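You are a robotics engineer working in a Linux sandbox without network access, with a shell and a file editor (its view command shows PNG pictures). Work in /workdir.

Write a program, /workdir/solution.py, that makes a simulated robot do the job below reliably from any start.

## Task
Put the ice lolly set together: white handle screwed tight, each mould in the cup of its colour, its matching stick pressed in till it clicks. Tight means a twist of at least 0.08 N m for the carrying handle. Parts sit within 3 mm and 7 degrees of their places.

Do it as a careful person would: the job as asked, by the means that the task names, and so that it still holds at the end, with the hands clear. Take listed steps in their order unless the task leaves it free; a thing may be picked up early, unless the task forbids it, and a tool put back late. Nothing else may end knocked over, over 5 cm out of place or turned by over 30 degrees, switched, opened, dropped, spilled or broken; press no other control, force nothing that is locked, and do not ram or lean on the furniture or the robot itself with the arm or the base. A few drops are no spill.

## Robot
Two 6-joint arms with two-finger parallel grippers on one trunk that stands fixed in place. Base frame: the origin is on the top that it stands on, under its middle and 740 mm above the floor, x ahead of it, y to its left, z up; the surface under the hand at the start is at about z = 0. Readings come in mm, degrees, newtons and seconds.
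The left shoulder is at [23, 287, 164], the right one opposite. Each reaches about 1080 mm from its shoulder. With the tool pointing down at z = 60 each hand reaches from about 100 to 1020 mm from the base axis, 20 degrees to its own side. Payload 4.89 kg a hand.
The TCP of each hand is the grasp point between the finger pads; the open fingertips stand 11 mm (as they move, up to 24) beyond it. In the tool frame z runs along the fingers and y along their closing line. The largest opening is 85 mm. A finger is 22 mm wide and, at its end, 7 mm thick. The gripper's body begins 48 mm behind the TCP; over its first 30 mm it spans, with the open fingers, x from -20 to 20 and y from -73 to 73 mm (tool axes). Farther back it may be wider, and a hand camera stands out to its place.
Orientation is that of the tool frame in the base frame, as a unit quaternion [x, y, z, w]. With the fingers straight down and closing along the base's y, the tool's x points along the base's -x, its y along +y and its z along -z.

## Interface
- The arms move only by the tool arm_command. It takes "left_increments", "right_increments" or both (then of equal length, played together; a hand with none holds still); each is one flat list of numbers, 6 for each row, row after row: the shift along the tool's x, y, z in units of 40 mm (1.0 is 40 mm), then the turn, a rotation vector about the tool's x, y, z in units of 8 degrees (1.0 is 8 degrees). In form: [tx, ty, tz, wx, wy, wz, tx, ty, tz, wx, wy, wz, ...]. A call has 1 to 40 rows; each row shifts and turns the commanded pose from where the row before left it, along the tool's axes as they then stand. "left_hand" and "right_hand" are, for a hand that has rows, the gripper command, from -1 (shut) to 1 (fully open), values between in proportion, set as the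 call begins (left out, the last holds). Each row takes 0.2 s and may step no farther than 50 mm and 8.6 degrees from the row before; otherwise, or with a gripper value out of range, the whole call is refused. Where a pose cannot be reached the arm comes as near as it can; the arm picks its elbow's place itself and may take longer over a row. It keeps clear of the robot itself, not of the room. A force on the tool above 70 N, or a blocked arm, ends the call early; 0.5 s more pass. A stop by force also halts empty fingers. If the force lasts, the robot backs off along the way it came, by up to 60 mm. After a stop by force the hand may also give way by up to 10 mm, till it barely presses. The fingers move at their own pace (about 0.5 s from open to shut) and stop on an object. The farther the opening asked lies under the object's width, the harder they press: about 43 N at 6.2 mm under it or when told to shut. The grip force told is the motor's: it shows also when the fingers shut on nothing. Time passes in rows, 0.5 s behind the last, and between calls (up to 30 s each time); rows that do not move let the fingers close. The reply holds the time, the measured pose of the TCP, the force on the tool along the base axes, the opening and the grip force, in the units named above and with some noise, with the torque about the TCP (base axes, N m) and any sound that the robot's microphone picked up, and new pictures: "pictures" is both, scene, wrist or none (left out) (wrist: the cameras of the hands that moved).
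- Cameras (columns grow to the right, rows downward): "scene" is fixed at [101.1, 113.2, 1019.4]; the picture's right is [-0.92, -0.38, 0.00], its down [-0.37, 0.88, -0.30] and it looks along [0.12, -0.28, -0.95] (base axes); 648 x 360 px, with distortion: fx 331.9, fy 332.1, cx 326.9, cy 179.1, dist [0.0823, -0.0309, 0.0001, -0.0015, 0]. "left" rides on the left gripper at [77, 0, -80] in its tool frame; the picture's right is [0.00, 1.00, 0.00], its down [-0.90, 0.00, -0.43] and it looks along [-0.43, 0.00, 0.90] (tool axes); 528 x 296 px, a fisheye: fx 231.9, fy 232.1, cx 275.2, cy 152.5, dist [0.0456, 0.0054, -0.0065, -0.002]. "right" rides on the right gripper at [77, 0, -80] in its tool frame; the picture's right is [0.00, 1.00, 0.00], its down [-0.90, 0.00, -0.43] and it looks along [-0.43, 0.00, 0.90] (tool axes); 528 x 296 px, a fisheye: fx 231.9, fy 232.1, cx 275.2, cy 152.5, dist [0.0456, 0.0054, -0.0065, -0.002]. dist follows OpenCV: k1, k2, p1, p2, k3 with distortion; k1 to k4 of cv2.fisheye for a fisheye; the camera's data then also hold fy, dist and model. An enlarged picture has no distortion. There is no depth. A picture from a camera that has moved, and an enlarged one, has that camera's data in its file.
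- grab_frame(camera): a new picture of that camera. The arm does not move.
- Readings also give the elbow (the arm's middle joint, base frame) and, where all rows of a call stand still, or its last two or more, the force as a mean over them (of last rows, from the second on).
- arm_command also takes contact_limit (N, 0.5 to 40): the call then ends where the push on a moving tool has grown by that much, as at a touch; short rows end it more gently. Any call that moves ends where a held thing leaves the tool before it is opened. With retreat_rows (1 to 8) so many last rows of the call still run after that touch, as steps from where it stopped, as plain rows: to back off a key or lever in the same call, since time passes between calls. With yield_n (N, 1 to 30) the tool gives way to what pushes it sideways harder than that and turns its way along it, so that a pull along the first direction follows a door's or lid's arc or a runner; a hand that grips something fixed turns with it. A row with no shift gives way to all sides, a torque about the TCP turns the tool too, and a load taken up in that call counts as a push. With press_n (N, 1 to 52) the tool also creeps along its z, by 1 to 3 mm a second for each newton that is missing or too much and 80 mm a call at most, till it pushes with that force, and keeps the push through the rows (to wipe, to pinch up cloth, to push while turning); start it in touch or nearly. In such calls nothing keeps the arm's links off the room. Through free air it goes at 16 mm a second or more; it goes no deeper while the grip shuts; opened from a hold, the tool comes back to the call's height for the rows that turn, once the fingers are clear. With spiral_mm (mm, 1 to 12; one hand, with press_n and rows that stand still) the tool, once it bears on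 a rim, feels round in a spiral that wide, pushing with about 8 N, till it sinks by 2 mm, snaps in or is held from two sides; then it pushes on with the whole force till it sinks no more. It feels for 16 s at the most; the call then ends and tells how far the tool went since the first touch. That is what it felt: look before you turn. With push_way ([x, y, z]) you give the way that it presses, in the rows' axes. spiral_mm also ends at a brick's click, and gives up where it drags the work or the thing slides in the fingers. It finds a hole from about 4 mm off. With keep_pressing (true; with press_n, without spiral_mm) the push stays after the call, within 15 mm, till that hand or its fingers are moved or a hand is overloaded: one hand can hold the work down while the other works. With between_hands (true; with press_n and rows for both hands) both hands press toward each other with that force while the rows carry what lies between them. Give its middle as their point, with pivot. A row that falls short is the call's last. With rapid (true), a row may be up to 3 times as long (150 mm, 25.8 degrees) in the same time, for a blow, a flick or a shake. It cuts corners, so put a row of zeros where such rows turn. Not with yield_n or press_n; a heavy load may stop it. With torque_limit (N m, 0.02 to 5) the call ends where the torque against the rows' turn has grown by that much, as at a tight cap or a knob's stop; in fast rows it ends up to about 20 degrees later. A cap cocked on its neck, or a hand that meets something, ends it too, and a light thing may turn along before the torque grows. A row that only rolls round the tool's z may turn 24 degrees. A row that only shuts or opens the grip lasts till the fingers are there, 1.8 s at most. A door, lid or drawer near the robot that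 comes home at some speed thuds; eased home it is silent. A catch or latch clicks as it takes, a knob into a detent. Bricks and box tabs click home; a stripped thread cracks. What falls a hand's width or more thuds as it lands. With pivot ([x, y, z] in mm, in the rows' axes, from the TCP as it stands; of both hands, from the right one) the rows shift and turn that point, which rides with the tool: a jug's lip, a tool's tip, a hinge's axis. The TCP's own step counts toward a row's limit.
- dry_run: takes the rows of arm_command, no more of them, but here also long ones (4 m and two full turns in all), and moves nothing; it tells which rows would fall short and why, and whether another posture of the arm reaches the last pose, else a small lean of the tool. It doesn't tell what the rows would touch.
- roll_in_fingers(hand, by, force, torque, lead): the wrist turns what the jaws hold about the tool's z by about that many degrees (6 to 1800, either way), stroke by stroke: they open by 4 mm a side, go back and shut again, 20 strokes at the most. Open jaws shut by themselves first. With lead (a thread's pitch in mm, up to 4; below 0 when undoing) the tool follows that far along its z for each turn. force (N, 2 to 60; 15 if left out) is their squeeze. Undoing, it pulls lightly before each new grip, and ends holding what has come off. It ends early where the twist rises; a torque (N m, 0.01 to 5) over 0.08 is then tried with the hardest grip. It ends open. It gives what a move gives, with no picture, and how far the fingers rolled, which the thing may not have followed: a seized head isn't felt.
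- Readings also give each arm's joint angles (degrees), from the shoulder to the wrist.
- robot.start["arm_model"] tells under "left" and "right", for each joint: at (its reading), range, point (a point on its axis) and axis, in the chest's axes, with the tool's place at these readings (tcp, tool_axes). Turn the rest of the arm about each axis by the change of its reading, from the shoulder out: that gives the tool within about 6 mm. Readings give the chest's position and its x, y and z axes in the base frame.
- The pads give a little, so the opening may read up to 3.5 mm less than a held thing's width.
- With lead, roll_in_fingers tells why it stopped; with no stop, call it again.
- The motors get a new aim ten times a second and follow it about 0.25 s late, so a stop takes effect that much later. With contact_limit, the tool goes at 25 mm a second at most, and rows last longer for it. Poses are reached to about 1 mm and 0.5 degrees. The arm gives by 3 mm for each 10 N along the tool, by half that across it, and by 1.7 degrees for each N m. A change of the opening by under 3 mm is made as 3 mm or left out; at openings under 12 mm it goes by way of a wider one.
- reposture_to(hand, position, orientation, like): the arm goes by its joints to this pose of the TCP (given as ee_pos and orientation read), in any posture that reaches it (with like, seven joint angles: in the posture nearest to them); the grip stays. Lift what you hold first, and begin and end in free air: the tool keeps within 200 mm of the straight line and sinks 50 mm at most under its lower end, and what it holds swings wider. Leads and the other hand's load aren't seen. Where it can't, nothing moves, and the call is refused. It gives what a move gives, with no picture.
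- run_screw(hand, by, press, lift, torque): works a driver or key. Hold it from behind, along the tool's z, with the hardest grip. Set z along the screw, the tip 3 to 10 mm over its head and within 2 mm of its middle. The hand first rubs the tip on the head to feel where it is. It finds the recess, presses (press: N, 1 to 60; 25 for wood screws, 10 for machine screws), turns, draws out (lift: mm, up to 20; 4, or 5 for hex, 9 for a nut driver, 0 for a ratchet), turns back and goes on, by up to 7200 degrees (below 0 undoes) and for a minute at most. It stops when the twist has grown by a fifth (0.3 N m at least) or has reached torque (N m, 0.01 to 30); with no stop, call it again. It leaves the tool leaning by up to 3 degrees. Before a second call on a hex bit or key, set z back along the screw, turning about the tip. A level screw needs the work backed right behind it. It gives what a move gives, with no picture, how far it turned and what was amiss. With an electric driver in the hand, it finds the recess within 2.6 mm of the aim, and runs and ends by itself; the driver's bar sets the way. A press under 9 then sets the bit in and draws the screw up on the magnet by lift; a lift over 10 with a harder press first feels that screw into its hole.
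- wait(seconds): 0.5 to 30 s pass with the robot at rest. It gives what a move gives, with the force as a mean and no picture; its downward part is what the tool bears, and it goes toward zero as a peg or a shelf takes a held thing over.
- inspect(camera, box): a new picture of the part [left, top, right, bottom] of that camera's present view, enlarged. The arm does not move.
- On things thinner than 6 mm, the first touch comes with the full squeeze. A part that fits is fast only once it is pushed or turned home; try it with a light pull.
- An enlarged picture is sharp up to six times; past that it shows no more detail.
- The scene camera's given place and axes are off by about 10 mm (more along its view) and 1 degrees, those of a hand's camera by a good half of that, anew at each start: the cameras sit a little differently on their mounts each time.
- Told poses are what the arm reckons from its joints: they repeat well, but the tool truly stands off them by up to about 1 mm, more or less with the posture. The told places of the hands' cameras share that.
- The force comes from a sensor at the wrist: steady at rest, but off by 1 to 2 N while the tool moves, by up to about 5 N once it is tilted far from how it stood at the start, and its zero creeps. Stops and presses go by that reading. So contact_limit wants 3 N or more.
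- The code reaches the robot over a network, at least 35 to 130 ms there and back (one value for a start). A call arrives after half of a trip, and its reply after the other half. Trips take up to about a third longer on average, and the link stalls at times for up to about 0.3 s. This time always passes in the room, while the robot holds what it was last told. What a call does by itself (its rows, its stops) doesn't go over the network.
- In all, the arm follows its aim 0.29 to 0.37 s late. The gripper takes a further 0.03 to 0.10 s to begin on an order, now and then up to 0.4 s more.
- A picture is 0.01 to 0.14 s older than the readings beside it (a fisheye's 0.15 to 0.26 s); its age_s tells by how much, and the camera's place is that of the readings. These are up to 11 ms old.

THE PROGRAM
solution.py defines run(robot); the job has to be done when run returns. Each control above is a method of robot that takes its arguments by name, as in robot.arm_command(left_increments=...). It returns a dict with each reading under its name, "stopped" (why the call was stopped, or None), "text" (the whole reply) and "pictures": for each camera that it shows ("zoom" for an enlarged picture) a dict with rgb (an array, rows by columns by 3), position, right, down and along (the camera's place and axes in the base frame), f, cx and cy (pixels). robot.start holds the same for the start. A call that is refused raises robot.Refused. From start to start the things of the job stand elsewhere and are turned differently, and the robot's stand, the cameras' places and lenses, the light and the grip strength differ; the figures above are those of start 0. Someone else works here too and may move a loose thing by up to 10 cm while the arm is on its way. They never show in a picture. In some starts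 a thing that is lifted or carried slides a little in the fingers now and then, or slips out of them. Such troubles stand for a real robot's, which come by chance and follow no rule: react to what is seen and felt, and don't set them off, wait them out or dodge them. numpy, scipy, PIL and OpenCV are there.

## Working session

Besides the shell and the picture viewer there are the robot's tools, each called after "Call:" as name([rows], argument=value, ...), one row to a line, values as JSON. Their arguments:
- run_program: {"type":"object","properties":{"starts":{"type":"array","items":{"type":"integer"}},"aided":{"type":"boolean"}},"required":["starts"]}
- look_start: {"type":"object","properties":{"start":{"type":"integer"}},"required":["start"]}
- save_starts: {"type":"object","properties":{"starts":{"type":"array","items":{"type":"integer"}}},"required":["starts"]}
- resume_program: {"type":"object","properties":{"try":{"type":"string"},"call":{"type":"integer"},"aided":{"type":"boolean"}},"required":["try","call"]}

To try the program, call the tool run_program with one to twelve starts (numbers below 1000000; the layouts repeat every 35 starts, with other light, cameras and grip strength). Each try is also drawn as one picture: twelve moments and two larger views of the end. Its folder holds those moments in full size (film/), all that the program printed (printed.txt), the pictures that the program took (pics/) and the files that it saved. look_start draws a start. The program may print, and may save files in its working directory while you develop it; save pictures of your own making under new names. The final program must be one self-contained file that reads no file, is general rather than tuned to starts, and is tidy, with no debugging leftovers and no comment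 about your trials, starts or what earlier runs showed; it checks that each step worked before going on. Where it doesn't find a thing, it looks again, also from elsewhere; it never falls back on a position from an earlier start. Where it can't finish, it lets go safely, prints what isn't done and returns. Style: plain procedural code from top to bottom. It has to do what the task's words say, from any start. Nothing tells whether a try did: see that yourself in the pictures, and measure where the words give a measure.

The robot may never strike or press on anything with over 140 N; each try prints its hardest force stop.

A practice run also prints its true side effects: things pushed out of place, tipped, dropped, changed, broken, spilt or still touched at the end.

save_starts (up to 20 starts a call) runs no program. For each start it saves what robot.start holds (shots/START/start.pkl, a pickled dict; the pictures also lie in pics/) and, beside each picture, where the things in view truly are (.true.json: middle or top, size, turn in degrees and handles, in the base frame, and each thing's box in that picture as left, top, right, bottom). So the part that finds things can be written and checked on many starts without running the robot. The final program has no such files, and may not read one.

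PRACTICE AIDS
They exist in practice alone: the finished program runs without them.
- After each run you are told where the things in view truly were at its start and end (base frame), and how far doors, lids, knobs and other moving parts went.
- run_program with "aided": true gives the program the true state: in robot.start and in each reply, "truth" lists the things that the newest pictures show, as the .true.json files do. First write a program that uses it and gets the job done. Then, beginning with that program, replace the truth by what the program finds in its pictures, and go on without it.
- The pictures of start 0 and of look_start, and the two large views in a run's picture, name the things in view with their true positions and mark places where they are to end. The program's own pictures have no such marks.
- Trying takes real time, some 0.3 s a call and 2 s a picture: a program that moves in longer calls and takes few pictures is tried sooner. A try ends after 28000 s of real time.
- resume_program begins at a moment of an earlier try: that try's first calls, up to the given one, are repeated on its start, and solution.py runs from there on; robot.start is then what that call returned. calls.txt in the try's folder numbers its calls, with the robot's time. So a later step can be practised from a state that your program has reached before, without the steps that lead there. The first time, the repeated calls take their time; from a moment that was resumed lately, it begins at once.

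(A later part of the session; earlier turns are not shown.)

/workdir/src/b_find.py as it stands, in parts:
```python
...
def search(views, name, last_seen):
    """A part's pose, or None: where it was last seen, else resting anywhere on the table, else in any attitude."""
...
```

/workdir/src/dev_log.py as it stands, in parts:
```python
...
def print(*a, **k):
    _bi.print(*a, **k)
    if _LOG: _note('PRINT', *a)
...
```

```bash
cd /workdir
sed -n 1,125p runs/014_start106/log.txt | cut -c1-250 | grep -v "travel<" 
```

```text
1 1 1.1 slide  {'left_increments': 2} l:[602.4, 443.1, 349.9] F[-0.1, -0.2, 0.1] T[0.02, -0.01, -0.01] w85.1 g0.1 j6=-16.8  
2 3 2.6 slide  {'right_increments': 4} r:[539.1, -156.6, 350.0] F[-0.5, 0.2, -0.1] T[0.0, -0.09, -0.02] w85.1 g0.0 j6=14.6  
5 11  wide_view<tour<first_survey grab_frame {'camera': 'left'}   
7 17  wide_view<tour<first_survey grab_frame {'camera': 'left'}   
9 27  wide_view<tour<first_survey grab_frame {'camera': 'left'}   
11 33  wide_view<tour<first_survey grab_frame {'camera': 'left'}   
14 42  wide_view<tour<first_survey grab_frame {'camera': 'right'}   
16 49  wide_view<tour<first_survey grab_frame {'camera': 'right'}   
18 59  wide_view<tour<first_survey grab_frame {'camera': 'right'}   
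20 67  wide_view<tour<first_survey grab_frame {'camera': 'right'}   
   # fit find_furniture holder moved [1.1, 1.6, -0.0] [0.0, 0.0, -0.0] support 0.93 err [0.1, 0.6, -0.0] tilt 0.0/0.0
22 79  close_view<tour<first_survey inspect {'camera': 'right', 'box': [182, 52, 366, 236]}   
24 85  close_view<tour<first_survey inspect {'camera': 'right', 'box': [182, 51, 367, 236]}   
27 93  close_view<tour<first_survey inspect {'camera': 'left', 'box': [184, 64, 365, 245]}   
29 100  close_view<tour<first_survey inspect {'camera': 'left', 'box': [185, 64, 365, 245]}   
   # search white handle ([454.0, 180.0, 19.0], 'support 0.86', 'err [-0.8, 0.0, 3.0] tilt 91.3/91.0')
   # search yellow mould ([224.0, 141.0, 41.0], 'support 0.92', 'err [-0.3, -0.3, 0.0] tilt 0.0/0.0')
   # search green mould ([481.0, 307.0, 41.0], 'support 0.80', 'err [-0.9, 0.7, 0.0] tilt 0.0/0.0')
   # search orange mould ([326.0, 298.0, 41.0], 'support 0.75', 'err [-0.0, 0.4, 0.0] tilt 0.0/0.0')
   # search pink mould ([317.0, 129.0, 41.0], 'support 0.88', 'err [-0.3, 0.1, 0.0] tilt 0.0/0.0')
   # search blue mould ([350.0, 223.0, 41.0], 'support 0.74', 'err [-0.7, -0.8, -0.0] tilt 0.0/0.0')
   # search purple mould ([131.0, 200.0, 41.0], 'support 0.91', 'err [-0.5, 0.3, 0.0] tilt 0.0/0.0')
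   # search yellow stick ([456.0, -8.0, 24.0], 'support 0.82', 'err [-0.1, 0.9, 0.3] tilt 108.8/109.0')
   # search green stick ([145.0, -245.0, 22.0], 'support 0.83', 'err [-0.7, -0.4, -2.3] tilt 110.5/109.0')
   # search orange stick ([450.0, -207.0, 23.0], 'support 0.79', 'err [-0.5, 0.2, 0.1] tilt 106.9/107.0')
   # search pink stick ([137.0, -157.0, 22.0], 'support 0.89', 'err [0.2, -0.2, -1.9] tilt 109.5/109.0')
   # search blue stick ([139.0, -11.0, 23.0], 'support 0.84', 'err [0.4, 0.3, -0.0] tilt 107.1/107.0')
   # search purple stick ([237.0, -164.0, 57.0], 'support 0.84', 'err [-0.6, 0.2, -0.0] tilt 0.0/0.0')
   # =========== assemble white handle
30 132 82.7 set_opening<pick_up<assemble  {'left_increments': 3, 'left_hand': -0.25} l:[308.1, -13.0, 156.4] F[0.4, -0.3, -0.6] T[0.01, 0.04, -0.03] w31.9 g0.1 j6=98.8  
32 137 86.5 slide<pick_up<assemble  {'left_increments': 5} l:[456.6, 183.7, 73.7] F[-0.4, -0.1, 0.5] T[0.0, -0.08, 0.0] w31.9 g0.0 j6=73.4  
33 138  close_view<pick_up<assemble inspect {'camera': 'left', 'box': [170, 56, 384, 270]}   
   # fit pick_up white handle moved [-0.0, -2.1, -0.1] [-0.4, -0.1, -0.0] support 0.84 err [-0.8, -2.1, 2.9] tilt 91.1/91.0
34 140 87.4 slide<pick_up<assemble  {'left_increments': 1} l:[456.9, 183.1, 74.7] F[-0.3, 0.1, 0.5] T[-0.01, -0.05, 0.0] w31.9 g0.1 j6=73.3  
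35 143 90.1 slide<pick_up<assemble  {'left_increments': 10, 'contact_limit': 4} l:[456.3, 181.9, 34.2] F[-0.1, 0.0, 0.0] T[0.01, -0.03, 0.01] w31.9 g0.0 j6=73.2  
36 146 91.6 set_opening<grip<pick_up  {'left_increments': 3, 'left_hand': -1.0} l:[456.3, 181.8, 34.2] F[-0.4, 0.0, 0.9] T[-0.06, -0.04, 0.0] w14.4 g23.2 j6=73.4  
37 149 93.3 slide<raise_hand<lift  {'left_increments': 5} l:[455.8, 182.2, 134.0] F[-0.2, -0.3, -0.9] T[0.04, -0.03, 0.0] w14.4 g23.2 j6=73.5  
38 151  close_view<look_in_hand<look_in_hand inspect {'camera': 'left', 'box': [158, 73, 396, 296]}   
   # fit look_in_hand white handle moved [1.2, 0.3, -3.0] [0.1, -0.0, -0.0] support 0.75 err [-0.3, -1.3, -0.3] tilt 91.4/91.0
   # in hand white handle [3.5, -0.9, 18.3] [1.0, -0.001, 0.028] err [-0.3, -1.3, -0.3] tilt 91.4/91.0
39 158 96.5 set_opening<hand_over<assemble  {'right_increments': 3, 'right_hand': 0.22} r:[400.7, -319.0, 340.4] F[-0.8, 0.2, -0.9] T[0.0, -0.13, 0.0] w52.1 g0.0 j6=-5.5  
42 176  close_view<look_in_hand<look_in_hand inspect {'camera': 'left', 'box': [158, 74, 392, 296]}   
   # fit look_in_hand white handle moved [0.3, -0.0, 0.3] [0.0, -0.0, -0.0] support 0.72 err [0.9, -1.0, 0.8] tilt 50.8/50.0
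   # in hand white handle [3.7, -1.3, 18.1] [1.0, -0.002, 0.028] err [0.9, -1.0, 0.8] tilt 50.8/50.0
43 179 107.2 slide<hand_over<assemble  {'right_increments': 5} r:[420.4, 6.6, 190.6] F[-1.2, -1.9, 2.2] T[-0.05, -0.14, -0.13] w52.1 g0.1 j6=-156.2  
44 181  close_view<hand_over<assemble inspect {'camera': 'right', 'box': [218, 90, 335, 207]}   
   # fit hand_over white handle moved [0.4, 1.7, 0.7] [0.4, 0.5, -0.0] support 0.76 err [1.2, 0.7, 1.4] tilt 50.3/50.0
45 182 108.2 slide<hand_over<assemble  {'right_increments': 1} r:[422.0, 9.1, 191.3] F[-0.9, -1.6, 2.4] T[-0.1, -0.14, -0.09] w52.1 g0.1 j6=-156.6  
46 186 110.7 slide<hand_over<assemble  {'right_increments': 9, 'contact_limit': 4} r:[421.5, 38.7, 166.2] F[-1.3, -2.3, 2.2] T[0.0, -0.15, -0.14] w52.1 g0.0 j6=-151.3  
47 190 112.4 set_opening<grip<hand_over  {'right_increments': 3, 'right_hand': -1.0} r:[421.5, 38.3, 166.2] F[-1.5, -3.5, 2.8] T[0.04, -0.18, -0.05] w30.0 g22.5 j6=-151.4  
48 193 113.9 set_opening<hand_over<assemble  {'left_increments': 3, 'left_hand': -0.19} l:[419.6, 94.8, 142.0] F[1.8, 0.4, -0.9] T[-0.09, 0.07, -0.18] w35.3 g0.0 j6=96.6  
49 195 115.4 slide<back_off<hand_over  {'left_increments': 4} l:[419.3, 140.7, 195.2] F[1.5, 0.1, -1.2] T[-0.1, 0.04, -0.14] w35.3 g0.1 j6=87.4  
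51 204  close_view<look_in_hand<look_in_hand inspect {'camera': 'right', 'box': [198, 97, 358, 258]}   
   # fit look_in_hand white handle moved [-0.4, 2.5, 0.2] [-0.1, 0.1, 0.0] support 0.81 err [0.8, 2.4, 0.6] tilt 50.0/50.0
   # in hand white handle [-0.1, -1.8, 57.0] [-0.004, 0.002, -1.0] err [0.8, 2.4, 0.6] tilt 50.0/50.0
53 215 125.7 slide<aim<set_in  {'right_increments': 4} r:[306.5, -10.2, 176.9] F[-0.4, 0.0, 0.0] T[0.01, -0.09, -0.01] w30.0 g22.7 j6=-18.3  
54 217  close_view<aim<set_in inspect {'camera': 'right', 'box': [176, 19, 369, 211]}   
   # fit aim stand moved [0.3, 0.5, -0.0] [-0.0, -0.0, -1.0] support 0.68 err [0.5, 0.5, -0.0] tilt 0.0/0.0
55 219  close_view<look_in_hand<look_in_hand inspect {'camera': 'right', 'box': [195, 97, 354, 256]}   
   # fit look_in_hand white handle moved [-1.3, 0.4, -0.0] [-0.0, 0.1, -0.0] support 0.60 err [-0.1, -0.0, -0.1] tilt 0.2/0.0
   # fit look_in_hand white handle moved [-1.5, -0.3, -1.1] [-0.3, -1.7, -0.0] support 0.47 err [-1.6, -3.2, -0.9] tilt 5.1/0.0
   # fit look_in_hand white handle moved [0.8, 4.2, -9.7] [0.0, -0.4, -0.0] support 0.59 err [-0.9, -1.6, 2.2] tilt 0.7/0.0
   # fit look_in_hand white handle moved [0.4, 1.4, 3.3] [0.6, -7.9, 0.1] support 0.38 err [0.7, -0.8, 18.3] tilt 12.8/0.0
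   # in hand white handle [0.1, -0.4, 57.0] [-0.005, 0.002, -1.0] err [-0.1, -0.0, -0.1] tilt 0.2/0.0
56 221 126.9 slide<set_in<assemble  {'right_increments': 1} r:[307.6, -10.9, 176.7] F[-1.6, -0.1, 0.4] T[0.02, -0.25, 0.02] w30.0 g22.4 j6=-17.6  
57 223 128.0 slide<set_in<assemble  {'right_increments': 2} r:[308.1, -10.6, 161.2] F[-0.1, 0.3, -0.1] T[-0.03, -0.03, 0.0] w30.0 g22.2 j6=-17.3  
58 226 129.9 slide<set_in<assemble  {'right_increments': 10, 'contact_limit': 5} r:[308.7, -11.1, 148.8] F[-0.7, -1.3, -0.5] T[0.04, -0.1, 0.0] w30.0 g23.0 j6=-17.6 STOP stopped in row 7 (right hand): the force on the tool changed by as much as was a
59 237 134.8 screw_tight<assemble<assemble  {'right_increments': 21, 'press_n': 8, 'torque_limit': 0.15} r:[308.5, -9.3, 147.8] F[-1.2, -6.6, 8.2] T[0.12, 0.02, 0.03] w30.0 g22.4 j6=103.3  
60 241 136.7 set_opening<screw_tight<assemble  {'right_increments': 3, 'right_hand': 0.04} r:[308.6, -9.4, 147.8] F[-0.1, -0.7, 0.4] T[0.11, -0.03, 0.01] w44.5 g0.0 j6=103.3  
61 243 137.8 slide<screw_tight<assemble  {'right_increments': 2} r:[308.8, -9.3, 140.8] F[0.0, -0.5, 0.5] T[0.09, -0.03, 0.0] w44.5 g0.0 j6=102.9  
62 249 141.1 twist<screw_tight<assemble  {'right_increments': 13} r:[308.8, -9.3, 140.4] F[-0.4, -0.1, 0.1] T[0.02, -0.09, 0.01] w44.5 g0.0 j6=-169.9  
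63 252 142.6 set_opening<screw_tight<assemble  {'right_increments': 3, 'right_hand': -1.0} r:[309.0, -9.7, 140.3] F[-0.6, -1.4, -0.1] T[0.09, -0.02, 0.02] w29.6 g23.3 j6=-170.0  
64 266 146.9 twist<screw_tight<assemble  {'right_increments': 18, 'press_n': 8, 'torque_limit': 0.15} r:[309.1, -9.7, 138.5] F[-1.2, -1.0, 7.5] T[-0.11, -0.01, 0.02] w29.6 g23.0 j6=160.0  
65 269 148.8 set_opening<screw_tight<assemble  {'right_increments': 3, 'right_hand': 0.04} r:[309.1, -9.8, 138.4] F[-0.2, 0.5, -0.3] T[-0.04, -0.07, -0.01] w44.1 g0.0 j6=160.0  
66 271 149.9 slide<screw_tight<assemble  {'right_increments': 2} r:[309.4, -10.7, 140.3] F[-0.3, 0.5, -0.3] T[-0.08, -0.06, 0.0] w44.1 g0.0 j6=159.8  
67 276 153.6 twist<screw_tight<assemble  {'right_increments': 15} r:[309.4, -10.5, 140.7] F[-0.2, 0.2, 0.2] T[-0.01, -0.05, -0.01] w44.1 g0.0 j6=-169.9  
68 280 155.1 set_opening<screw_tight<assemble  {'right_increments': 3, 'right_hand': -1.0} r:[309.2, -10.3, 140.7] F[-1.6, 1.0, 0.2] T[0.12, -0.06, 0.01] w29.6 g22.9 j6=-169.8  
69 292 159.4 twist<screw_tight<assemble  {'right_increments': 18, 'press_n': 8, 'torque_limit': 0.15} r:[309.3, -10.1, 139.0] F[-2.8, -0.9, 8.3] T[0.03, -0.12, 0.03] w29.6 g23.1 j6=159.9  
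70 295 161.3 set_opening<screw_tight<assemble  {'right_increments': 3, 'right_hand': 0.04} r:[309.2, -10.2, 139.0] F[-0.6, -0.1, 0.1] T[0.04, -0.11, 0.01] w44.5 g0.1 j6=159.9  
71 297 162.4 slide<screw_tight<assemble  {'right_increments': 2} r:[309.5, -10.9, 140.0] F[-1.3, -0.3, -0.2] T[0.06, -0.21, -0.01] w44.5 g0.1 j6=159.7  
72 303 166.1 twist<screw_tight<assemble  {'right_increments': 15} r:[309.5, -10.9, 139.8] F[-1.0, -0.7, 0.0] T[0.1, -0.16, 0.0] w44.5 g0.1 j6=-169.8  
73 306 167.6 set_opening<screw_tight<assemble  {'right_increments': 3, 'right_hand': -1.0} r:[309.3, -10.9, 140.0] F[-0.6, -0.3, -0.2] T[0.05, -0.07, 0.01] w29.6 g23.0 j6=-169.8  
74 322 171.6 twist<screw_tight<assemble  {'right_increments': 18, 'press_n': 8, 'torque_limit': 0.15} r:[309.1, -10.6, 137.6] F[-0.9, -0.9, -0.1] T[0.18, 0.0, -0.08] w28.9 g21.3 j6=133.4 STOP stopped in row 18 (right hand): the torque grew by the amo
75 324 173.1 set_opening<screw_tight<assemble  {'right_increments': 3, 'right_hand': 0.04} r:[309.2, -10.6, 137.8] F[-0.7, -0.8, -0.3] T[0.12, -0.13, 0.01] w44.5 g0.1 j6=133.1  
76 326 174.1 screw_tight<assemble<assemble wait {'seconds': 0.5} l:[379.1, 340.1, 338.8] F[0.1, -0.8, -0.4] T[0.11, 0.01, 0.0] w35.3 g0.0 j6=-9.8 r:[309.1, -10.6, 137.8] F[-0.4, -0.7, -0.4] T[0.1, -0.07, 0.0] w44.5 g0.1 j6=133.1  
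77 328 175.6 set_opening<screw_tight<assemble  {'right_increments': 3, 'right_hand': -1.0} r:[308.9, -10.7, 138.0] F[-1.9, -0.9, 0.5] T[0.07, -0.11, 0.01] w28.9 g22.6 j6=133.1  
78 332 177.5 screw_tight<assemble<assemble  {'right_increments': 6, 'press_n': 20} r:[309.1, -10.6, 137.9] F[-5.1, -4.8, 20.3] T[-0.01, -0.02, 0.01] w28.9 g22.8 j6=133.0  
79 342 181.7 twist<screw_tight<assemble  {'right_increments': 31, 'press_n': 20, 'torque_limit': 0.25} r:[309.1, -10.4, 137.4] F[-0.9, -0.1, 0.6] T[0.03, -0.06, -0.14] w28.9 g22.9 j6=148.5 STOP stopped in row 13 (right hand): the torque grew by the a
80 344 183.2 set_opening<screw_tight<assemble  {'right_increments': 3, 'right_hand': 0.04} r:[309.1, -10.4, 137.4] F[-0.5, -0.4, 0.1] T[0.06, -0.11, 0.0] w44.8 g0.0 j6=147.9  
81 345 184.3 slide<screw_tight<assemble  {'right_increments': 2} r:[309.1, -10.4, 143.5] F[0.2, 0.2, -0.5] T[-0.02, 0.01, -0.01] w44.8 g0.1 j6=147.9  
82 350 188.0 twist<screw_tight<assemble  {'right_increments': 15} r:[309.2, -10.3, 143.1] F[-0.6, -1.1, 0.4] T[0.16, -0.11, -0.02] w44.8 g0.0 j6=-169.9  
83 353 189.4 set_opening<screw_tight<assemble  {'right_increments': 3, 'right_hand': -1.0} r:[309.2, -10.4, 143.3] F[-1.5, -1.0, 0.4] T[0.08, -0.1, -0.02] w30.0 g22.6 j6=-169.9  
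84 355 190.3 twist<screw_tight<assemble  {'right_increments': 18, 'press_n': 8, 'torque_limit': 0.15} r:[309.3, -10.2, 143.1] F[-0.2, 0.2, 0.5] T[0.15, -0.07, -0.13] w30.0 g22.9 j6=-167.7 STOP stopped in row 2 (right hand): the torque grew by the amo
85 357 191.8 set_opening<screw_tight<assemble  {'right_increments': 3, 'right_hand': 0.04} r:[309.3, -10.2, 143.0] F[-0.6, -0.8, 0.3] T[0.11, -0.1, 0.0] w44.5 g0.0 j6=-167.9  
86 359 192.8 screw_tight<assemble<assemble wait {'seconds': 0.5} l:[379.0, 340.1, 338.8] F[0.2, -0.6, -0.5] T[0.08, 0.02, 0.0] w35.3 g0.0 j6=-9.8 r:[309.3, -10.2, 143.0] F[-0.7, -0.6, 0.2] T[0.1, -0.12, 0.01] w44.5 g0.1 j6=-167.9  
87 361 194.3 set_opening<screw_tight<assemble  {'right_increments': 3, 'right_hand': -1.0} r:[309.2, -10.2, 143.2] F[-1.2, -0.9, 1.0] T[0.1, -0.12, 0.0] w30.0 g22.4 j6=-167.9  
88 365 196.2 screw_tight<assemble<assemble  {'right_increments': 6, 'press_n': 20} r:[309.3, -10.1, 143.2] F[-4.9, -4.6, 20.8] T[-0.03, -0.01, -0.01] w30.0 g23.1 j6=-167.9  
89 373 199.9 twist<screw_tight<assemble  {'right_increments': 31, 'press_n': 20, 'torque_limit': 0.25} r:[309.8, -10.0, 142.4] F[-0.6, -0.1, 1.1] T[0.03, 0.01, -0.14] w29.6 g23.0 j6=-156.3 STOP stopped in row 9 (right hand): the torque grew by the am
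90 376 201.4 set_opening<screw_tight<assemble  {'right_increments': 3, 'right_hand': 0.04} r:[309.8, -10.0, 142.4] F[-0.5, 0.0, 0.5] T[0.02, -0.07, 0.02] w44.5 g0.0 j6=-156.8  
91 377 202.5 slide<screw_tight<assemble  {'right_increments': 2} r:[308.5, -10.3, 143.6] F[-0.3, -0.5, -0.2] T[0.08, -0.08, 0.0] w44.5 g0.0 j6=-156.7  
92 380 203.5 twist<screw_tight<assemble  {'right_increments': 2} r:[308.6, -10.3, 143.5] F[-1.1, -0.1, -0.2] T[0.01, -0.16, -0.02] w44.5 g0.1 j6=-170.0  
93 383 205.0 set_opening<screw_tight<assemble  {'right_increments': 3, 'right_hand': -1.0} r:[308.6, -10.5, 143.6] F[-0.3, -0.6, 0.4] T[0.01, -0.04, -0.06] w29.6 g23.0 j6=-169.9  
94 386 205.9 twist<screw_tight<assemble  {'right_increments': 18, 'press_n': 8, 'torque_limit': 0.15} r:[308.8, -10.1, 143.1] F[-0.2, 0.4, 0.1] T[0.16, -0.19, -0.05] w30.0 g22.7 j6=-164.8 STOP stopped in row 2 (right hand): the torque grew by the amo
95 388 207.4 set_opening<screw_tight<assemble  {'right_increments': 3, 'right_hand': 0.04} r:[308.8, -10.3, 143.7] F[-0.4, -0.9, -0.5] T[0.14, -0.09, -0.01] w44.5 g0.0 j6=-166.9  
96 389 208.4 screw_tight<assemble<assemble wait {'seconds': 0.5} l:[379.1, 340.1, 338.8] F[0.1, -0.3, -0.3] T[0.05, 0.01, 0.0] w35.3 g0.0 j6=-9.8 r:[308.8, -10.3, 143.7] F[-0.4, -0.7, -0.7] T[0.11, -0.08, 0.0] w44.5 g0.0 j6=-166.9  
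```

View /workdir/runs/014_start106/film.png

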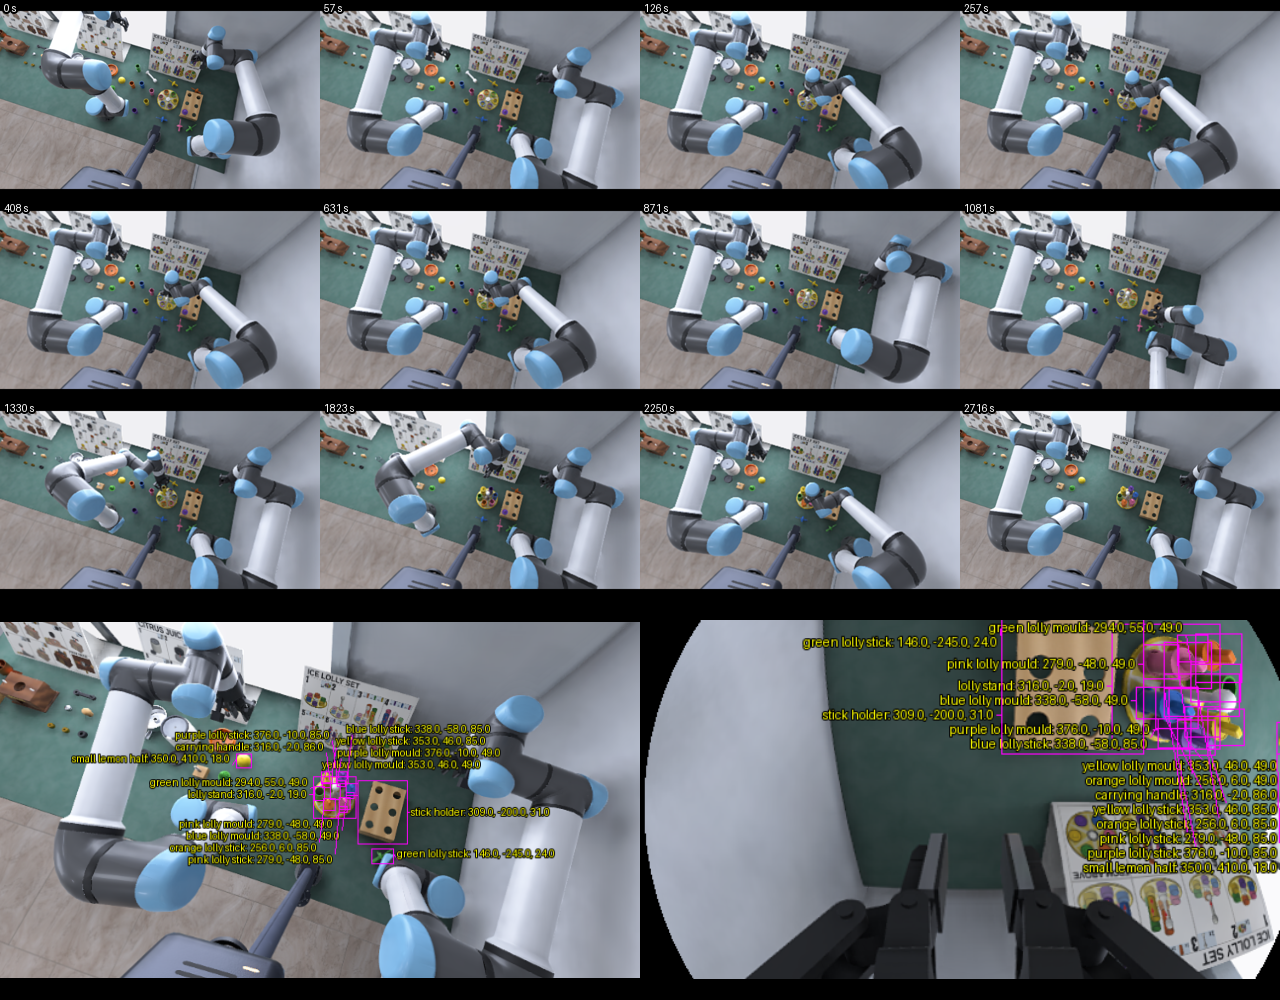

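```bash
cd /workdir && cat src/exp2.py; cut -c1-330 runs/010_start35/log.txt | tail -32; cat runs/010_start35/printed.txt | cut -c1-200 | tail -20; grep -m2 "torque grew" runs/014_start106/calls.txt | cut -c1-600
```

```text
def roll(robot,h,by,step,**kw):
    n=int(np.ceil(abs(by)/step)); now.update(robot.arm_command(**{h+'_increments':[0,0,0,0,0,by/n/8]*n+[0]*6},**kw))
def run(robot):
    robot=Log(robot); h='left'
    now.update(robot.start)
    def tr():
        r=robot.grab_frame(camera='left')
        print('  ',[(t['centre'],t['yaw']) for t in r['truth'] if t['name'] in ('lolly stand','carrying handle')], now['left_joint angles'][6])
    total=0
    while total<1020:
        q6=now['left_joint angles'][6]
        by=min(q6+165,1020-total)
        roll(robot,h,by,24,press_n=8,torque_limit=0.15); total+=q6-now['left_joint angles'][6]; print(total,now['stopped']); tr()
        if now['stopped']: break
        set_opening(robot,h,40)
        roll(robot,h,now['left_joint angles'][6]-165,24)
        set_opening(robot,h,0)
    roll(robot,h,150,4,press_n=15,torque_limit=0.12); print(now['stopped'],now['left_ft_torque']); tr()
    for i in range(25):
        roll(robot,h,2 if i<15 else 6,2,press_n=25,keep_pressing=True); print(i,now['left_joint angles'][6],now['left_ft_torque'],now['left_wrist_force'],[l for l in now['text'].split('\n') if 'heard' in l])
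        if i%4==0: tr()
38 132 194.0 arm_command {'left_increments': 2, 'press_n': 25, 'keep_pressing': True} l:[276.6, -111.0, 117.1] F[-3.4, 5.3, 21.9] T[0.02, 0.07, 0.13] w29.5 g34.9  []
39 134  grab_frame {'camera': 'left'}   []
40 137 195.3 arm_command {'left_increments': 2, 'press_n': 25, 'keep_pressing': True} l:[276.5, -111.1, 115.8] F[-4.1, 5.7, 22.2] T[-0.06, -0.06, 0.07] w32.0 g31.9  []
41 139 196.4 arm_command {'left_increments': 2, 'press_n': 25, 'keep_pressing': True} l:[276.6, -111.4, 112.3] F[-2.8, 4.6, 19.5] T[0.06, 0.02, 0.14] w33.5 g29.2  []
42 143 197.6 arm_command {'left_increments': 2, 'press_n': 25, 'keep_pressing': True} l:[276.5, -111.3, 111.1] F[-2.3, 2.4, 22.0] T[-0.01, 0.13, 0.16] w32.5 g29.0  []
43 147 198.7 arm_command {'left_increments': 2, 'press_n': 25, 'keep_pressing': True} l:[276.6, -111.6, 109.8] F[-2.6, 2.4, 23.9] T[-0.01, 0.1, 0.17] w32.0 g29.6  []
44 149  grab_frame {'camera': 'left'}   []
45 152 200.0 arm_command {'left_increments': 2, 'press_n': 25, 'keep_pressing': True} l:[276.5, -111.6, 109.4] F[-2.6, 2.9, 23.9] T[-0.02, 0.07, 0.16] w31.5 g29.2  []
46 155 201.1 arm_command {'left_increments': 2, 'press_n': 25, 'keep_pressing': True} l:[276.5, -111.6, 109.4] F[-2.0, 2.2, 23.8] T[0.04, 0.09, 0.14] w31.5 g29.6  []
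47 158 202.2 arm_command {'left_increments': 2, 'press_n': 25, 'keep_pressing': True} l:[276.5, -111.6, 109.3] F[-2.5, 2.8, 24.6] T[-0.02, 0.08, 0.15] w31.5 g29.7  []
48 161 203.4 arm_command {'left_increments': 2, 'press_n': 25, 'keep_pressing': True} l:[276.5, -111.6, 108.9] F[-2.7, 2.4, 24.1] T[0.03, 0.07, 0.19] w31.5 g29.9  []
49 164  grab_frame {'camera': 'left'}   []
50 167 204.6 arm_command {'left_increments': 2, 'press_n': 25, 'keep_pressing': True} l:[276.7, -111.4, 107.8] F[-2.3, 2.1, 23.0] T[0.04, 0.1, 0.27] w31.2 g29.4  []
51 171 205.8 arm_command {'left_increments': 2, 'press_n': 25, 'keep_pressing': True} l:[276.6, -111.7, 105.2] F[-2.8, 2.0, 19.8] T[0.0, 0.06, 0.25] w27.5 g31.1  []
52 173 206.9 arm_command {'left_increments': 2, 'press_n': 25, 'keep_pressing': True} l:[276.6, -111.7, 104.9] F[-3.0, 2.8, 24.3] T[0.05, 0.05, 0.45] w28.0 g30.1  []
53 177 208.0 arm_command {'left_increments': 2, 'press_n': 25, 'keep_pressing': True} l:[276.3, -111.7, 104.4] F[-3.7, 2.2, 24.7] T[0.19, 0.04, 0.39] w28.0 g30.7  []
54 178  grab_frame {'camera': 'left'}   []
55 181 209.3 arm_command {'left_increments': 2, 'press_n': 25, 'keep_pressing': True} l:[276.3, -111.7, 104.2] F[-2.8, 1.9, 24.2] T[0.19, 0.1, 0.43] w28.0 g30.3  []
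56 185 210.4 arm_command {'left_increments': 2, 'press_n': 25, 'keep_pressing': True} l:[276.1, -111.8, 103.9] F[-2.8, 1.8, 24.5] T[0.25, 0.12, 0.46] w28.0 g30.4  []
57 189 212.0 arm_command {'left_increments': 4, 'press_n': 25, 'keep_pressing': True} l:[276.0, -111.9, 103.5] F[-6.0, 1.5, 24.1] T[0.17, 0.1, 0.61] w28.0 g30.5  []
58 192 213.5 arm_command {'left_increments': 4, 'press_n': 25, 'keep_pressing': True} l:[276.1, -112.0, 103.3] F[-5.6, 2.6, 24.6] T[0.01, 0.07, 0.8] w28.5 g30.0  []
59 194  grab_frame {'camera': 'left'}   []
60 198 215.1 arm_command {'left_increments': 4, 'press_n': 25, 'keep_pressing': True} l:[275.7, -111.9, 103.4] F[-7.4, 3.1, 24.5] T[-0.01, -0.12, 1.0] w28.0 g30.6  []
61 202 216.7 arm_command {'left_increments': 4, 'press_n': 25, 'keep_pressing': True} l:[277.4, -111.4, 103.7] F[-2.8, 3.4, 24.4] T[0.06, -0.13, 1.42] w28.5 g30.8  []
62 206 218.2 arm_command {'left_increments': 4, 'press_n': 25, 'keep_pressing': True} l:[277.7, -111.4, 103.5] F[-0.8, 3.7, 24.6] T[0.12, 0.08, 0.56] w28.0 g31.1  []
63 210 219.7 arm_command {'left_increments': 4, 'press_n': 25, 'keep_pressing': True} l:[277.6, -111.2, 103.2] F[-0.6, 4.6, 24.2] T[-0.01, 0.1, 0.7] w28.0 g30.8  []
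64 212  grab_frame {'camera': 'left'}   []
65 216 221.4 arm_command {'left_increments': 4, 'press_n': 25, 'keep_pressing': True} l:[277.7, -111.1, 102.9] F[-1.7, 4.6, 24.3] T[0.02, -0.19, 0.82] w28.8 g30.7  []
66 220 222.9 arm_command {'left_increments': 4, 'press_n': 25, 'keep_pressing': True} l:[277.4, -111.0, 102.8] F[-1.7, 4.7, 24.1] T[-0.05, -0.07, 0.68] w28.8 g30.5  []
67 225 224.5 arm_command {'left_increments': 4, 'press_n': 25, 'keep_pressing': True} l:[278.2, -111.1, 102.8] F[-1.4, 7.3, 27.2] T[-0.01, 0.0, 1.3] w28.8 g30.4  []
68 229 226.0 arm_command {'left_increments': 4, 'press_n': 25, 'keep_pressing': True} l:[278.6, -111.2, 102.7] F[0.5, 6.0, 24.0] T[-0.11, -0.01, 0.65] w28.5 g30.8  []
69 231  grab_frame {'camera': 'left'}   []
9 96.5 [0.04, 0.1, 0.27] [-2.3, 2.1, 23.0] []
10 94.4 [0.0, 0.06, 0.25] [-2.8, 2.0, 19.8] []
11 92.7 [0.05, 0.05, 0.45] [-3.0, 2.8, 24.3] []
12 90.8 [0.19, 0.04, 0.39] [-3.7, 2.2, 24.7] []
   [([277.0, -111.0, 19.0], -87.0), ([277.0, -111.0, 86.0], -88.0)] 90.8
13 89.0 [0.19, 0.1, 0.43] [-2.8, 1.9, 24.2] []
14 87.1 [0.25, 0.12, 0.46] [-2.8, 1.8, 24.5] []
15 81.5 [0.17, 0.1, 0.61] [-6.0, 1.5, 24.1] []
16 75.7 [0.01, 0.07, 0.8] [-5.6, 2.6, 24.6] []
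   [([278.0, -111.0, 19.0], -87.0), ([278.0, -111.0, 86.0], -88.0)] 75.7
17 69.9 [-0.01, -0.12, 1.0] [-7.4, 3.1, 24.5] []
18 64.5 [0.06, -0.13, 1.42] [-2.8, 3.4, 24.4] []
19 57.1 [0.12, 0.08, 0.56] [-0.8, 3.7, 24.6] []
20 51.2 [-0.01, 0.1, 0.7] [-0.6, 4.6, 24.2] []
   [([280.0, -111.0, 19.0], -90.0), ([280.0, -112.0, 86.0], -91.0)] 51.2
21 45.7 [0.02, -0.19, 0.82] [-1.7, 4.6, 24.3] []
22 39.0 [-0.05, -0.07, 0.68] [-1.7, 4.7, 24.1] []
23 34.5 [-0.01, 0.0, 1.3] [-1.4, 7.3, 27.2] []
24 27.2 [-0.11, -0.01, 0.65] [0.5, 6.0, 24.0] []
   [([280.0, -112.0, 19.0], -91.0), ([280.0, -112.0, 86.0], -92.0)] 27.2
```

```bash
cd /workdir && cut -c1-230 runs/010_start35/log.txt | head -38 | grep -v grab_frame; head -22 runs/010_start35/printed.txt | cut -c1-300; grep "torque grew" runs/014_start106/log.txt | head -1 | cut -c200-700
```

```text
1 7 132.7 arm_command {'left_increments': 11, 'press_n': 8, 'torque_limit': 0.15} l:[277.6, -110.6, 146.4] F[1.3, 2.1, 6.8] T[0.1, -0.21, 0.02] w30.0 g35.7  []
3 12 134.9 arm_command {'left_increments': 3, 'left_hand': -0.05882352941176472} l:[277.6, -110.7, 146.4] F[-0.2, 0.1, 0.1] T[0.0, -0.02, 0.01] w40.0 g0.0  []
4 15 138.7 arm_command {'left_increments': 15} l:[277.3, -111.0, 142.9] F[0.2, 0.1, 0.0] T[-0.04, 0.04, 0.01] w40.0 g0.1  []
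5 19 140.2 arm_command {'left_increments': 3, 'left_hand': -1.0} l:[277.3, -110.9, 143.2] F[0.3, 0.3, 0.7] T[-0.01, -0.01, 0.01] w29.5 g35.7  []
6 27 144.5 arm_command {'left_increments': 15, 'press_n': 8, 'torque_limit': 0.15} l:[277.0, -111.1, 141.3] F[-0.2, 0.7, 7.1] T[0.04, 0.07, 0.01] w29.5 g36.0  []
8 31 146.6 arm_command {'left_increments': 3, 'left_hand': -0.05882352941176472} l:[277.0, -111.0, 141.3] F[0.1, 0.1, -0.2] T[-0.02, 0.03, 0.0] w40.0 g0.1  []
9 36 150.3 arm_command {'left_increments': 15} l:[276.9, -110.9, 138.6] F[-0.1, -0.2, 0.0] T[0.01, 0.01, 0.01] w40.0 g0.1  []
10 38 151.8 arm_command {'left_increments': 3, 'left_hand': -1.0} l:[276.7, -110.9, 138.8] F[-1.3, 0.3, 0.6] T[0.0, -0.05, 0.0] w29.5 g36.0  []
11 50 156.1 arm_command {'left_increments': 15, 'press_n': 8, 'torque_limit': 0.15} l:[277.0, -111.1, 137.1] F[-2.0, 2.0, 10.0] T[0.07, 0.08, 0.03] w29.5 g35.6  []
13 55 158.2 arm_command {'left_increments': 3, 'left_hand': -0.05882352941176472} l:[276.9, -111.1, 137.1] F[-0.2, -0.1, 0.2] T[0.02, -0.01, 0.02] w40.0 g0.0  []
14 59 161.9 arm_command {'left_increments': 15} l:[276.7, -110.8, 133.1] F[0.3, 0.2, 0.3] T[-0.03, 0.05, 0.0] w40.0 g0.2  []
15 62 163.4 arm_command {'left_increments': 3, 'left_hand': -1.0} l:[276.5, -110.8, 133.2] F[-1.5, -0.1, 0.7] T[-0.02, -0.02, -0.02] w29.5 g35.9  []
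16 69 165.8 arm_command {'left_increments': 7, 'press_n': 8, 'torque_limit': 0.15} l:[276.2, -110.6, 132.7] F[-1.2, 1.9, 7.2] T[0.04, 0.09, 0.02] w29.5 g35.7  []
18 74 167.8 arm_command {'left_increments': 3, 'left_hand': -0.05882352941176472} l:[276.1, -110.5, 132.7] F[0.3, -0.1, 0.2] T[0.01, 0.05, 0.0] w40.0 g0.1  []
19 77 170.0 arm_command {'left_increments': 7} l:[276.9, -110.1, 129.1] F[0.0, -0.1, -0.1] T[0.0, 0.0, -0.02] w40.0 g0.1  []
20 80 171.5 arm_command {'left_increments': 3, 'left_hand': -1.0} l:[276.6, -110.2, 129.3] F[-2.0, -0.1, 0.7] T[-0.05, -0.02, -0.03] w28.8 g36.0  []
21 82 172.6 arm_command {'left_increments': 2, 'press_n': 8, 'torque_limit': 0.15} l:[276.6, -110.3, 129.2] F[-2.2, 2.1, 10.0] T[0.03, 0.07, -0.04] w28.8 g36.6  []
23 88 174.7 arm_command {'left_increments': 3, 'left_hand': -0.05882352941176472} l:[276.5, -110.2, 129.2] F[0.3, 0.0, 0.0] T[-0.01, 0.05, -0.02] w40.5 g0.0  []
24 90 175.8 arm_command {'left_increments': 2} l:[276.7, -110.5, 125.2] F[0.2, 0.0, -0.1] T[0.01, 0.04, 0.01] w40.5 g0.0  []
25 93 177.4 arm_command {'left_increments': 3, 'left_hand': -1.0} l:[276.7, -110.5, 125.4] F[0.0, 0.1, 1.0] T[-0.01, 0.02, 0.01] w28.8 g36.1  []
26 95 178.5 arm_command {'left_increments': 2, 'press_n': 8, 'torque_limit': 0.15} l:[276.7, -110.5, 125.4] F[-0.9, 1.5, 7.3] T[0.03, 0.04, -0.01] w28.8 g35.8  []
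28 100 180.6 arm_command {'left_increments': 3, 'left_hand': -0.05882352941176472} l:[276.7, -110.5, 125.4] F[0.1, -0.3, 0.1] T[0.05, 0.03, 0.0] w40.0 g0.0  []
29 101 181.7 arm_command {'left_increments': 2} l:[276.7, -110.5, 121.7] F[-0.1, -0.2, 0.1] T[0.04, 0.0, -0.01] w40.0 g0.1  []
30 104 183.3 arm_command {'left_increments': 3, 'left_hand': -1.0} l:[276.7, -110.5, 121.9] F[-0.4, -0.2, 0.6] T[0.03, -0.02, -0.02] w28.8 g36.2  []
31 106 184.4 arm_command {'left_increments': 2, 'press_n': 8, 'torque_limit': 0.15} l:[276.7, -110.6, 121.8] F[-1.4, 1.8, 9.6] T[0.08, 0.07, 0.04] w28.8 g35.5  []
33 111 186.5 arm_command {'left_increments': 3, 'left_hand': -0.05882352941176472} l:[276.7, -110.6, 121.8] F[-0.2, 0.0, 0.3] T[-0.01, 0.0, 0.02] w40.0 g0.2  []
34 113 187.6 arm_command {'left_increments': 2} l:[276.6, -110.7, 117.6] F[-0.2, -0.4, 0.2] T[0.05, -0.03, 0.0] w40.0 g0.2  []
35 115 189.1 arm_command {'left_increments': 3, 'left_hand': -1.0} l:[276.6, -110.7, 117.8] F[0.0, -0.1, 0.7] T[-0.02, -0.01, 0.01] w28.8 g35.4  []
36 127 192.8 arm_command {'left_increments': 39, 'press_n': 15, 'torque_limit': 0.12} l:[276.5, -110.8, 117.5] F[-0.2, 0.6, 1.9] T[0.06, 0.08, -0.13] w28.8 g35.6 STOP stopped in row 14 (left hand): the torque grew by the amount as
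38 132 194.0 arm_command {'left_increments': 2, 'press_n': 25, 'keep_pressing': True} l:[276.6, -111.0, 117.1] F[-3.4, 5.3, 21.9] T[0.02, 0.07, 0.13] w29.5 g34.9  []
222.0 None
   [([278.0, -110.0, 19.0], -87.0), ([278.0, -110.0, 91.0], 50.0)] -164.8
551.3 None
   [([277.0, -111.0, 19.0], -86.0), ([277.0, -111.0, 89.0], 81.0)] -164.7
881.4 None
   [([277.0, -111.0, 19.0], -86.0), ([277.0, -111.0, 87.0], 111.0)] -165.1
1019.6999999999999 None
   [([277.0, -111.0, 19.0], -86.0), ([277.0, -111.0, 86.0], -28.0)] 26.8
1019.6999999999999 None
   [([277.0, -111.0, 19.0], -86.0), ([277.0, -111.0, 86.0], -27.0)] 164.6
1019.6999999999999 None
   [([277.0, -111.0, 19.0], -86.0), ([277.0, -111.0, 86.0], -27.0)] 164.6
1020.0999999999999 None
   [([277.0, -111.0, 19.0], -86.0), ([277.0, -111.0, 86.0], -27.0)] 164.6
stopped in row 14 (left hand): the torque grew by the amount asked; the commanded pose is now the measured one [0.06, 0.08, -0.13]
   [([277.0, -111.0, 19.0], -86.0), ([277.0, -111.0, 86.0], -77.0)] 115.6
0 114.3 [0.02, 0.07, 0.13] [-3.4, 5.3, 21.9] []
   [([277.0, -111.0, 19.0], -86.0), ([277.0, -111.0, 86.0], -78.0)] 114.3
1 112.0 [-0.06, -0.06, 0.07] [-4.1, 5.7, 22.2] []
2 110.1 [0.06, 0.02, 0.14] [-2.8, 4.6, 19.5] []
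3 108.5 [-0.01, 0.13, 0.16] [-2.3, 2.4, 22.0] []
4 106.1 [-0.01, 0.1, 0.17] [-2.6, 2.4, 23.9] []
 in row 18 (right hand): the torque grew by the amount asked; the commanded pose is now the measured one ['stopped in row 18 (right hand): the torque grew by the amount asked; the commanded pose is now the measured one']
```

```bash
cd /workdir && cat > lg.py <<'EOF'
import sys,re
# lg.py run from to   (line numbers) compact view
L=open(f'/workdir/runs/{sys.argv[1]}/log.txt').read().split('\n')
if len(sys.argv)==2:
    for i,l in enumerate(L):
        if '=====' in l or 'PRINT' in l or 'Error' in l: print(i,l[:120])
else:
    for l in L[int(sys.argv[2]):int(sys.argv[3])]:
        if re.search(r'travel<|wide_view|close_view',l) and 'STOP' not in l and 'heard' not in l: continue
        if '# search' in l and len(sys.argv)<5: continue
        l=re.sub(r"\{'(left|right)_increments': (\d+),? ?",r'{\2 ',l); l=l.replace("'",'').replace('<assemble','').replace('contact_limit','cl').replace('look_in_hand','lih')
        l=re.sub(r'STOP stopped in row (\d+) \(\w+ hand\): (.{0,28}).*?(\[.*)?$',lambda m:f"STOP{m[1]} {m[2]} "+' '.join(re.findall(r'heard[^\],]*',m[0])),l)
        l=re.sub(r'^(\d+) \d+ ',r'\1 ',l)
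        if len(sys.argv)<6: l=re.sub(r' T\[[^\]]*\]','',l); l=re.sub(r' j6=\S+','',l)
        print(l[:260])
EOF
python3 lg.py 014_start106
```

```text
43    # =========== assemble white handle
160    # PRINT white handle: the white handle is not fast yet
196    # =========== assemble white handle
289    # PRINT white handle: the white handle is not fast yet
325    # =========== assemble white handle
418    # PRINT white handle: the white handle is not fast yet
454    # =========== assemble white handle
547    # PRINT white handle: the white handle is not fast yet
583    # =========== assemble white handle
676    # PRINT white handle: the white handle is not fast yet
712    # =========== assemble white handle
805    # PRINT white handle: the white handle is not fast yet
841    # =========== assemble yellow mould
890    # =========== assemble green mould
923    # =========== assemble orange mould
950    # =========== assemble pink mould
977    # =========== assemble blue mould
1004    # =========== assemble purple mould
1031    # =========== assemble yellow stick
1077    # =========== assemble green stick
1078    # PRINT green stick: no way to take hold of the green stick
1113    # =========== assemble green stick
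1114    # PRINT green stick: no way to take hold of the green stick
1148    # =========== assemble green stick
1149    # PRINT green stick: no way to take hold of the green stick
1183    # =========== assemble green stick
1184    # PRINT green stick: no way to take hold of the green stick
1218    # =========== assemble green stick
1219    # PRINT green stick: no way to take hold of the green stick
1253    # =========== assemble green stick
1254    # PRINT green stick: no way to take hold of the green stick
1288    # =========== assemble orange stick
1319    # PRINT orange stick: the left hand did not get the orange stick
1354    # =========== assemble orange stick
1368    # PRINT orange stick: the orange stick has to be taken anew
1402    # =========== assemble orange stick
1448    # =========== assemble pink stick
1478    # PRINT pink stick: the right hand did not get the pink stick
1512    # =========== assemble pink stick
1525    # PRINT pink stick: the pink stick has to be taken anew
1558    # =========== assemble pink stick
1642    # PRINT pink stick: the pink stick is not fast yet
1676    # =========== assemble pink stick
1691    # PRINT pink stick: the pink stick is not fast yet
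1725    # =========== assemble pink stick
1740    # PRINT pink stick: the pink stick is not fast yet
1774    # =========== assemble pink stick
1789    # PRINT pink stick: the pink stick is not fast yet
1823    # =========== assemble blue stick
1869    # =========== assemble purple stick
1930    # PRINT Not done: white handle, green stick, pink stick
```

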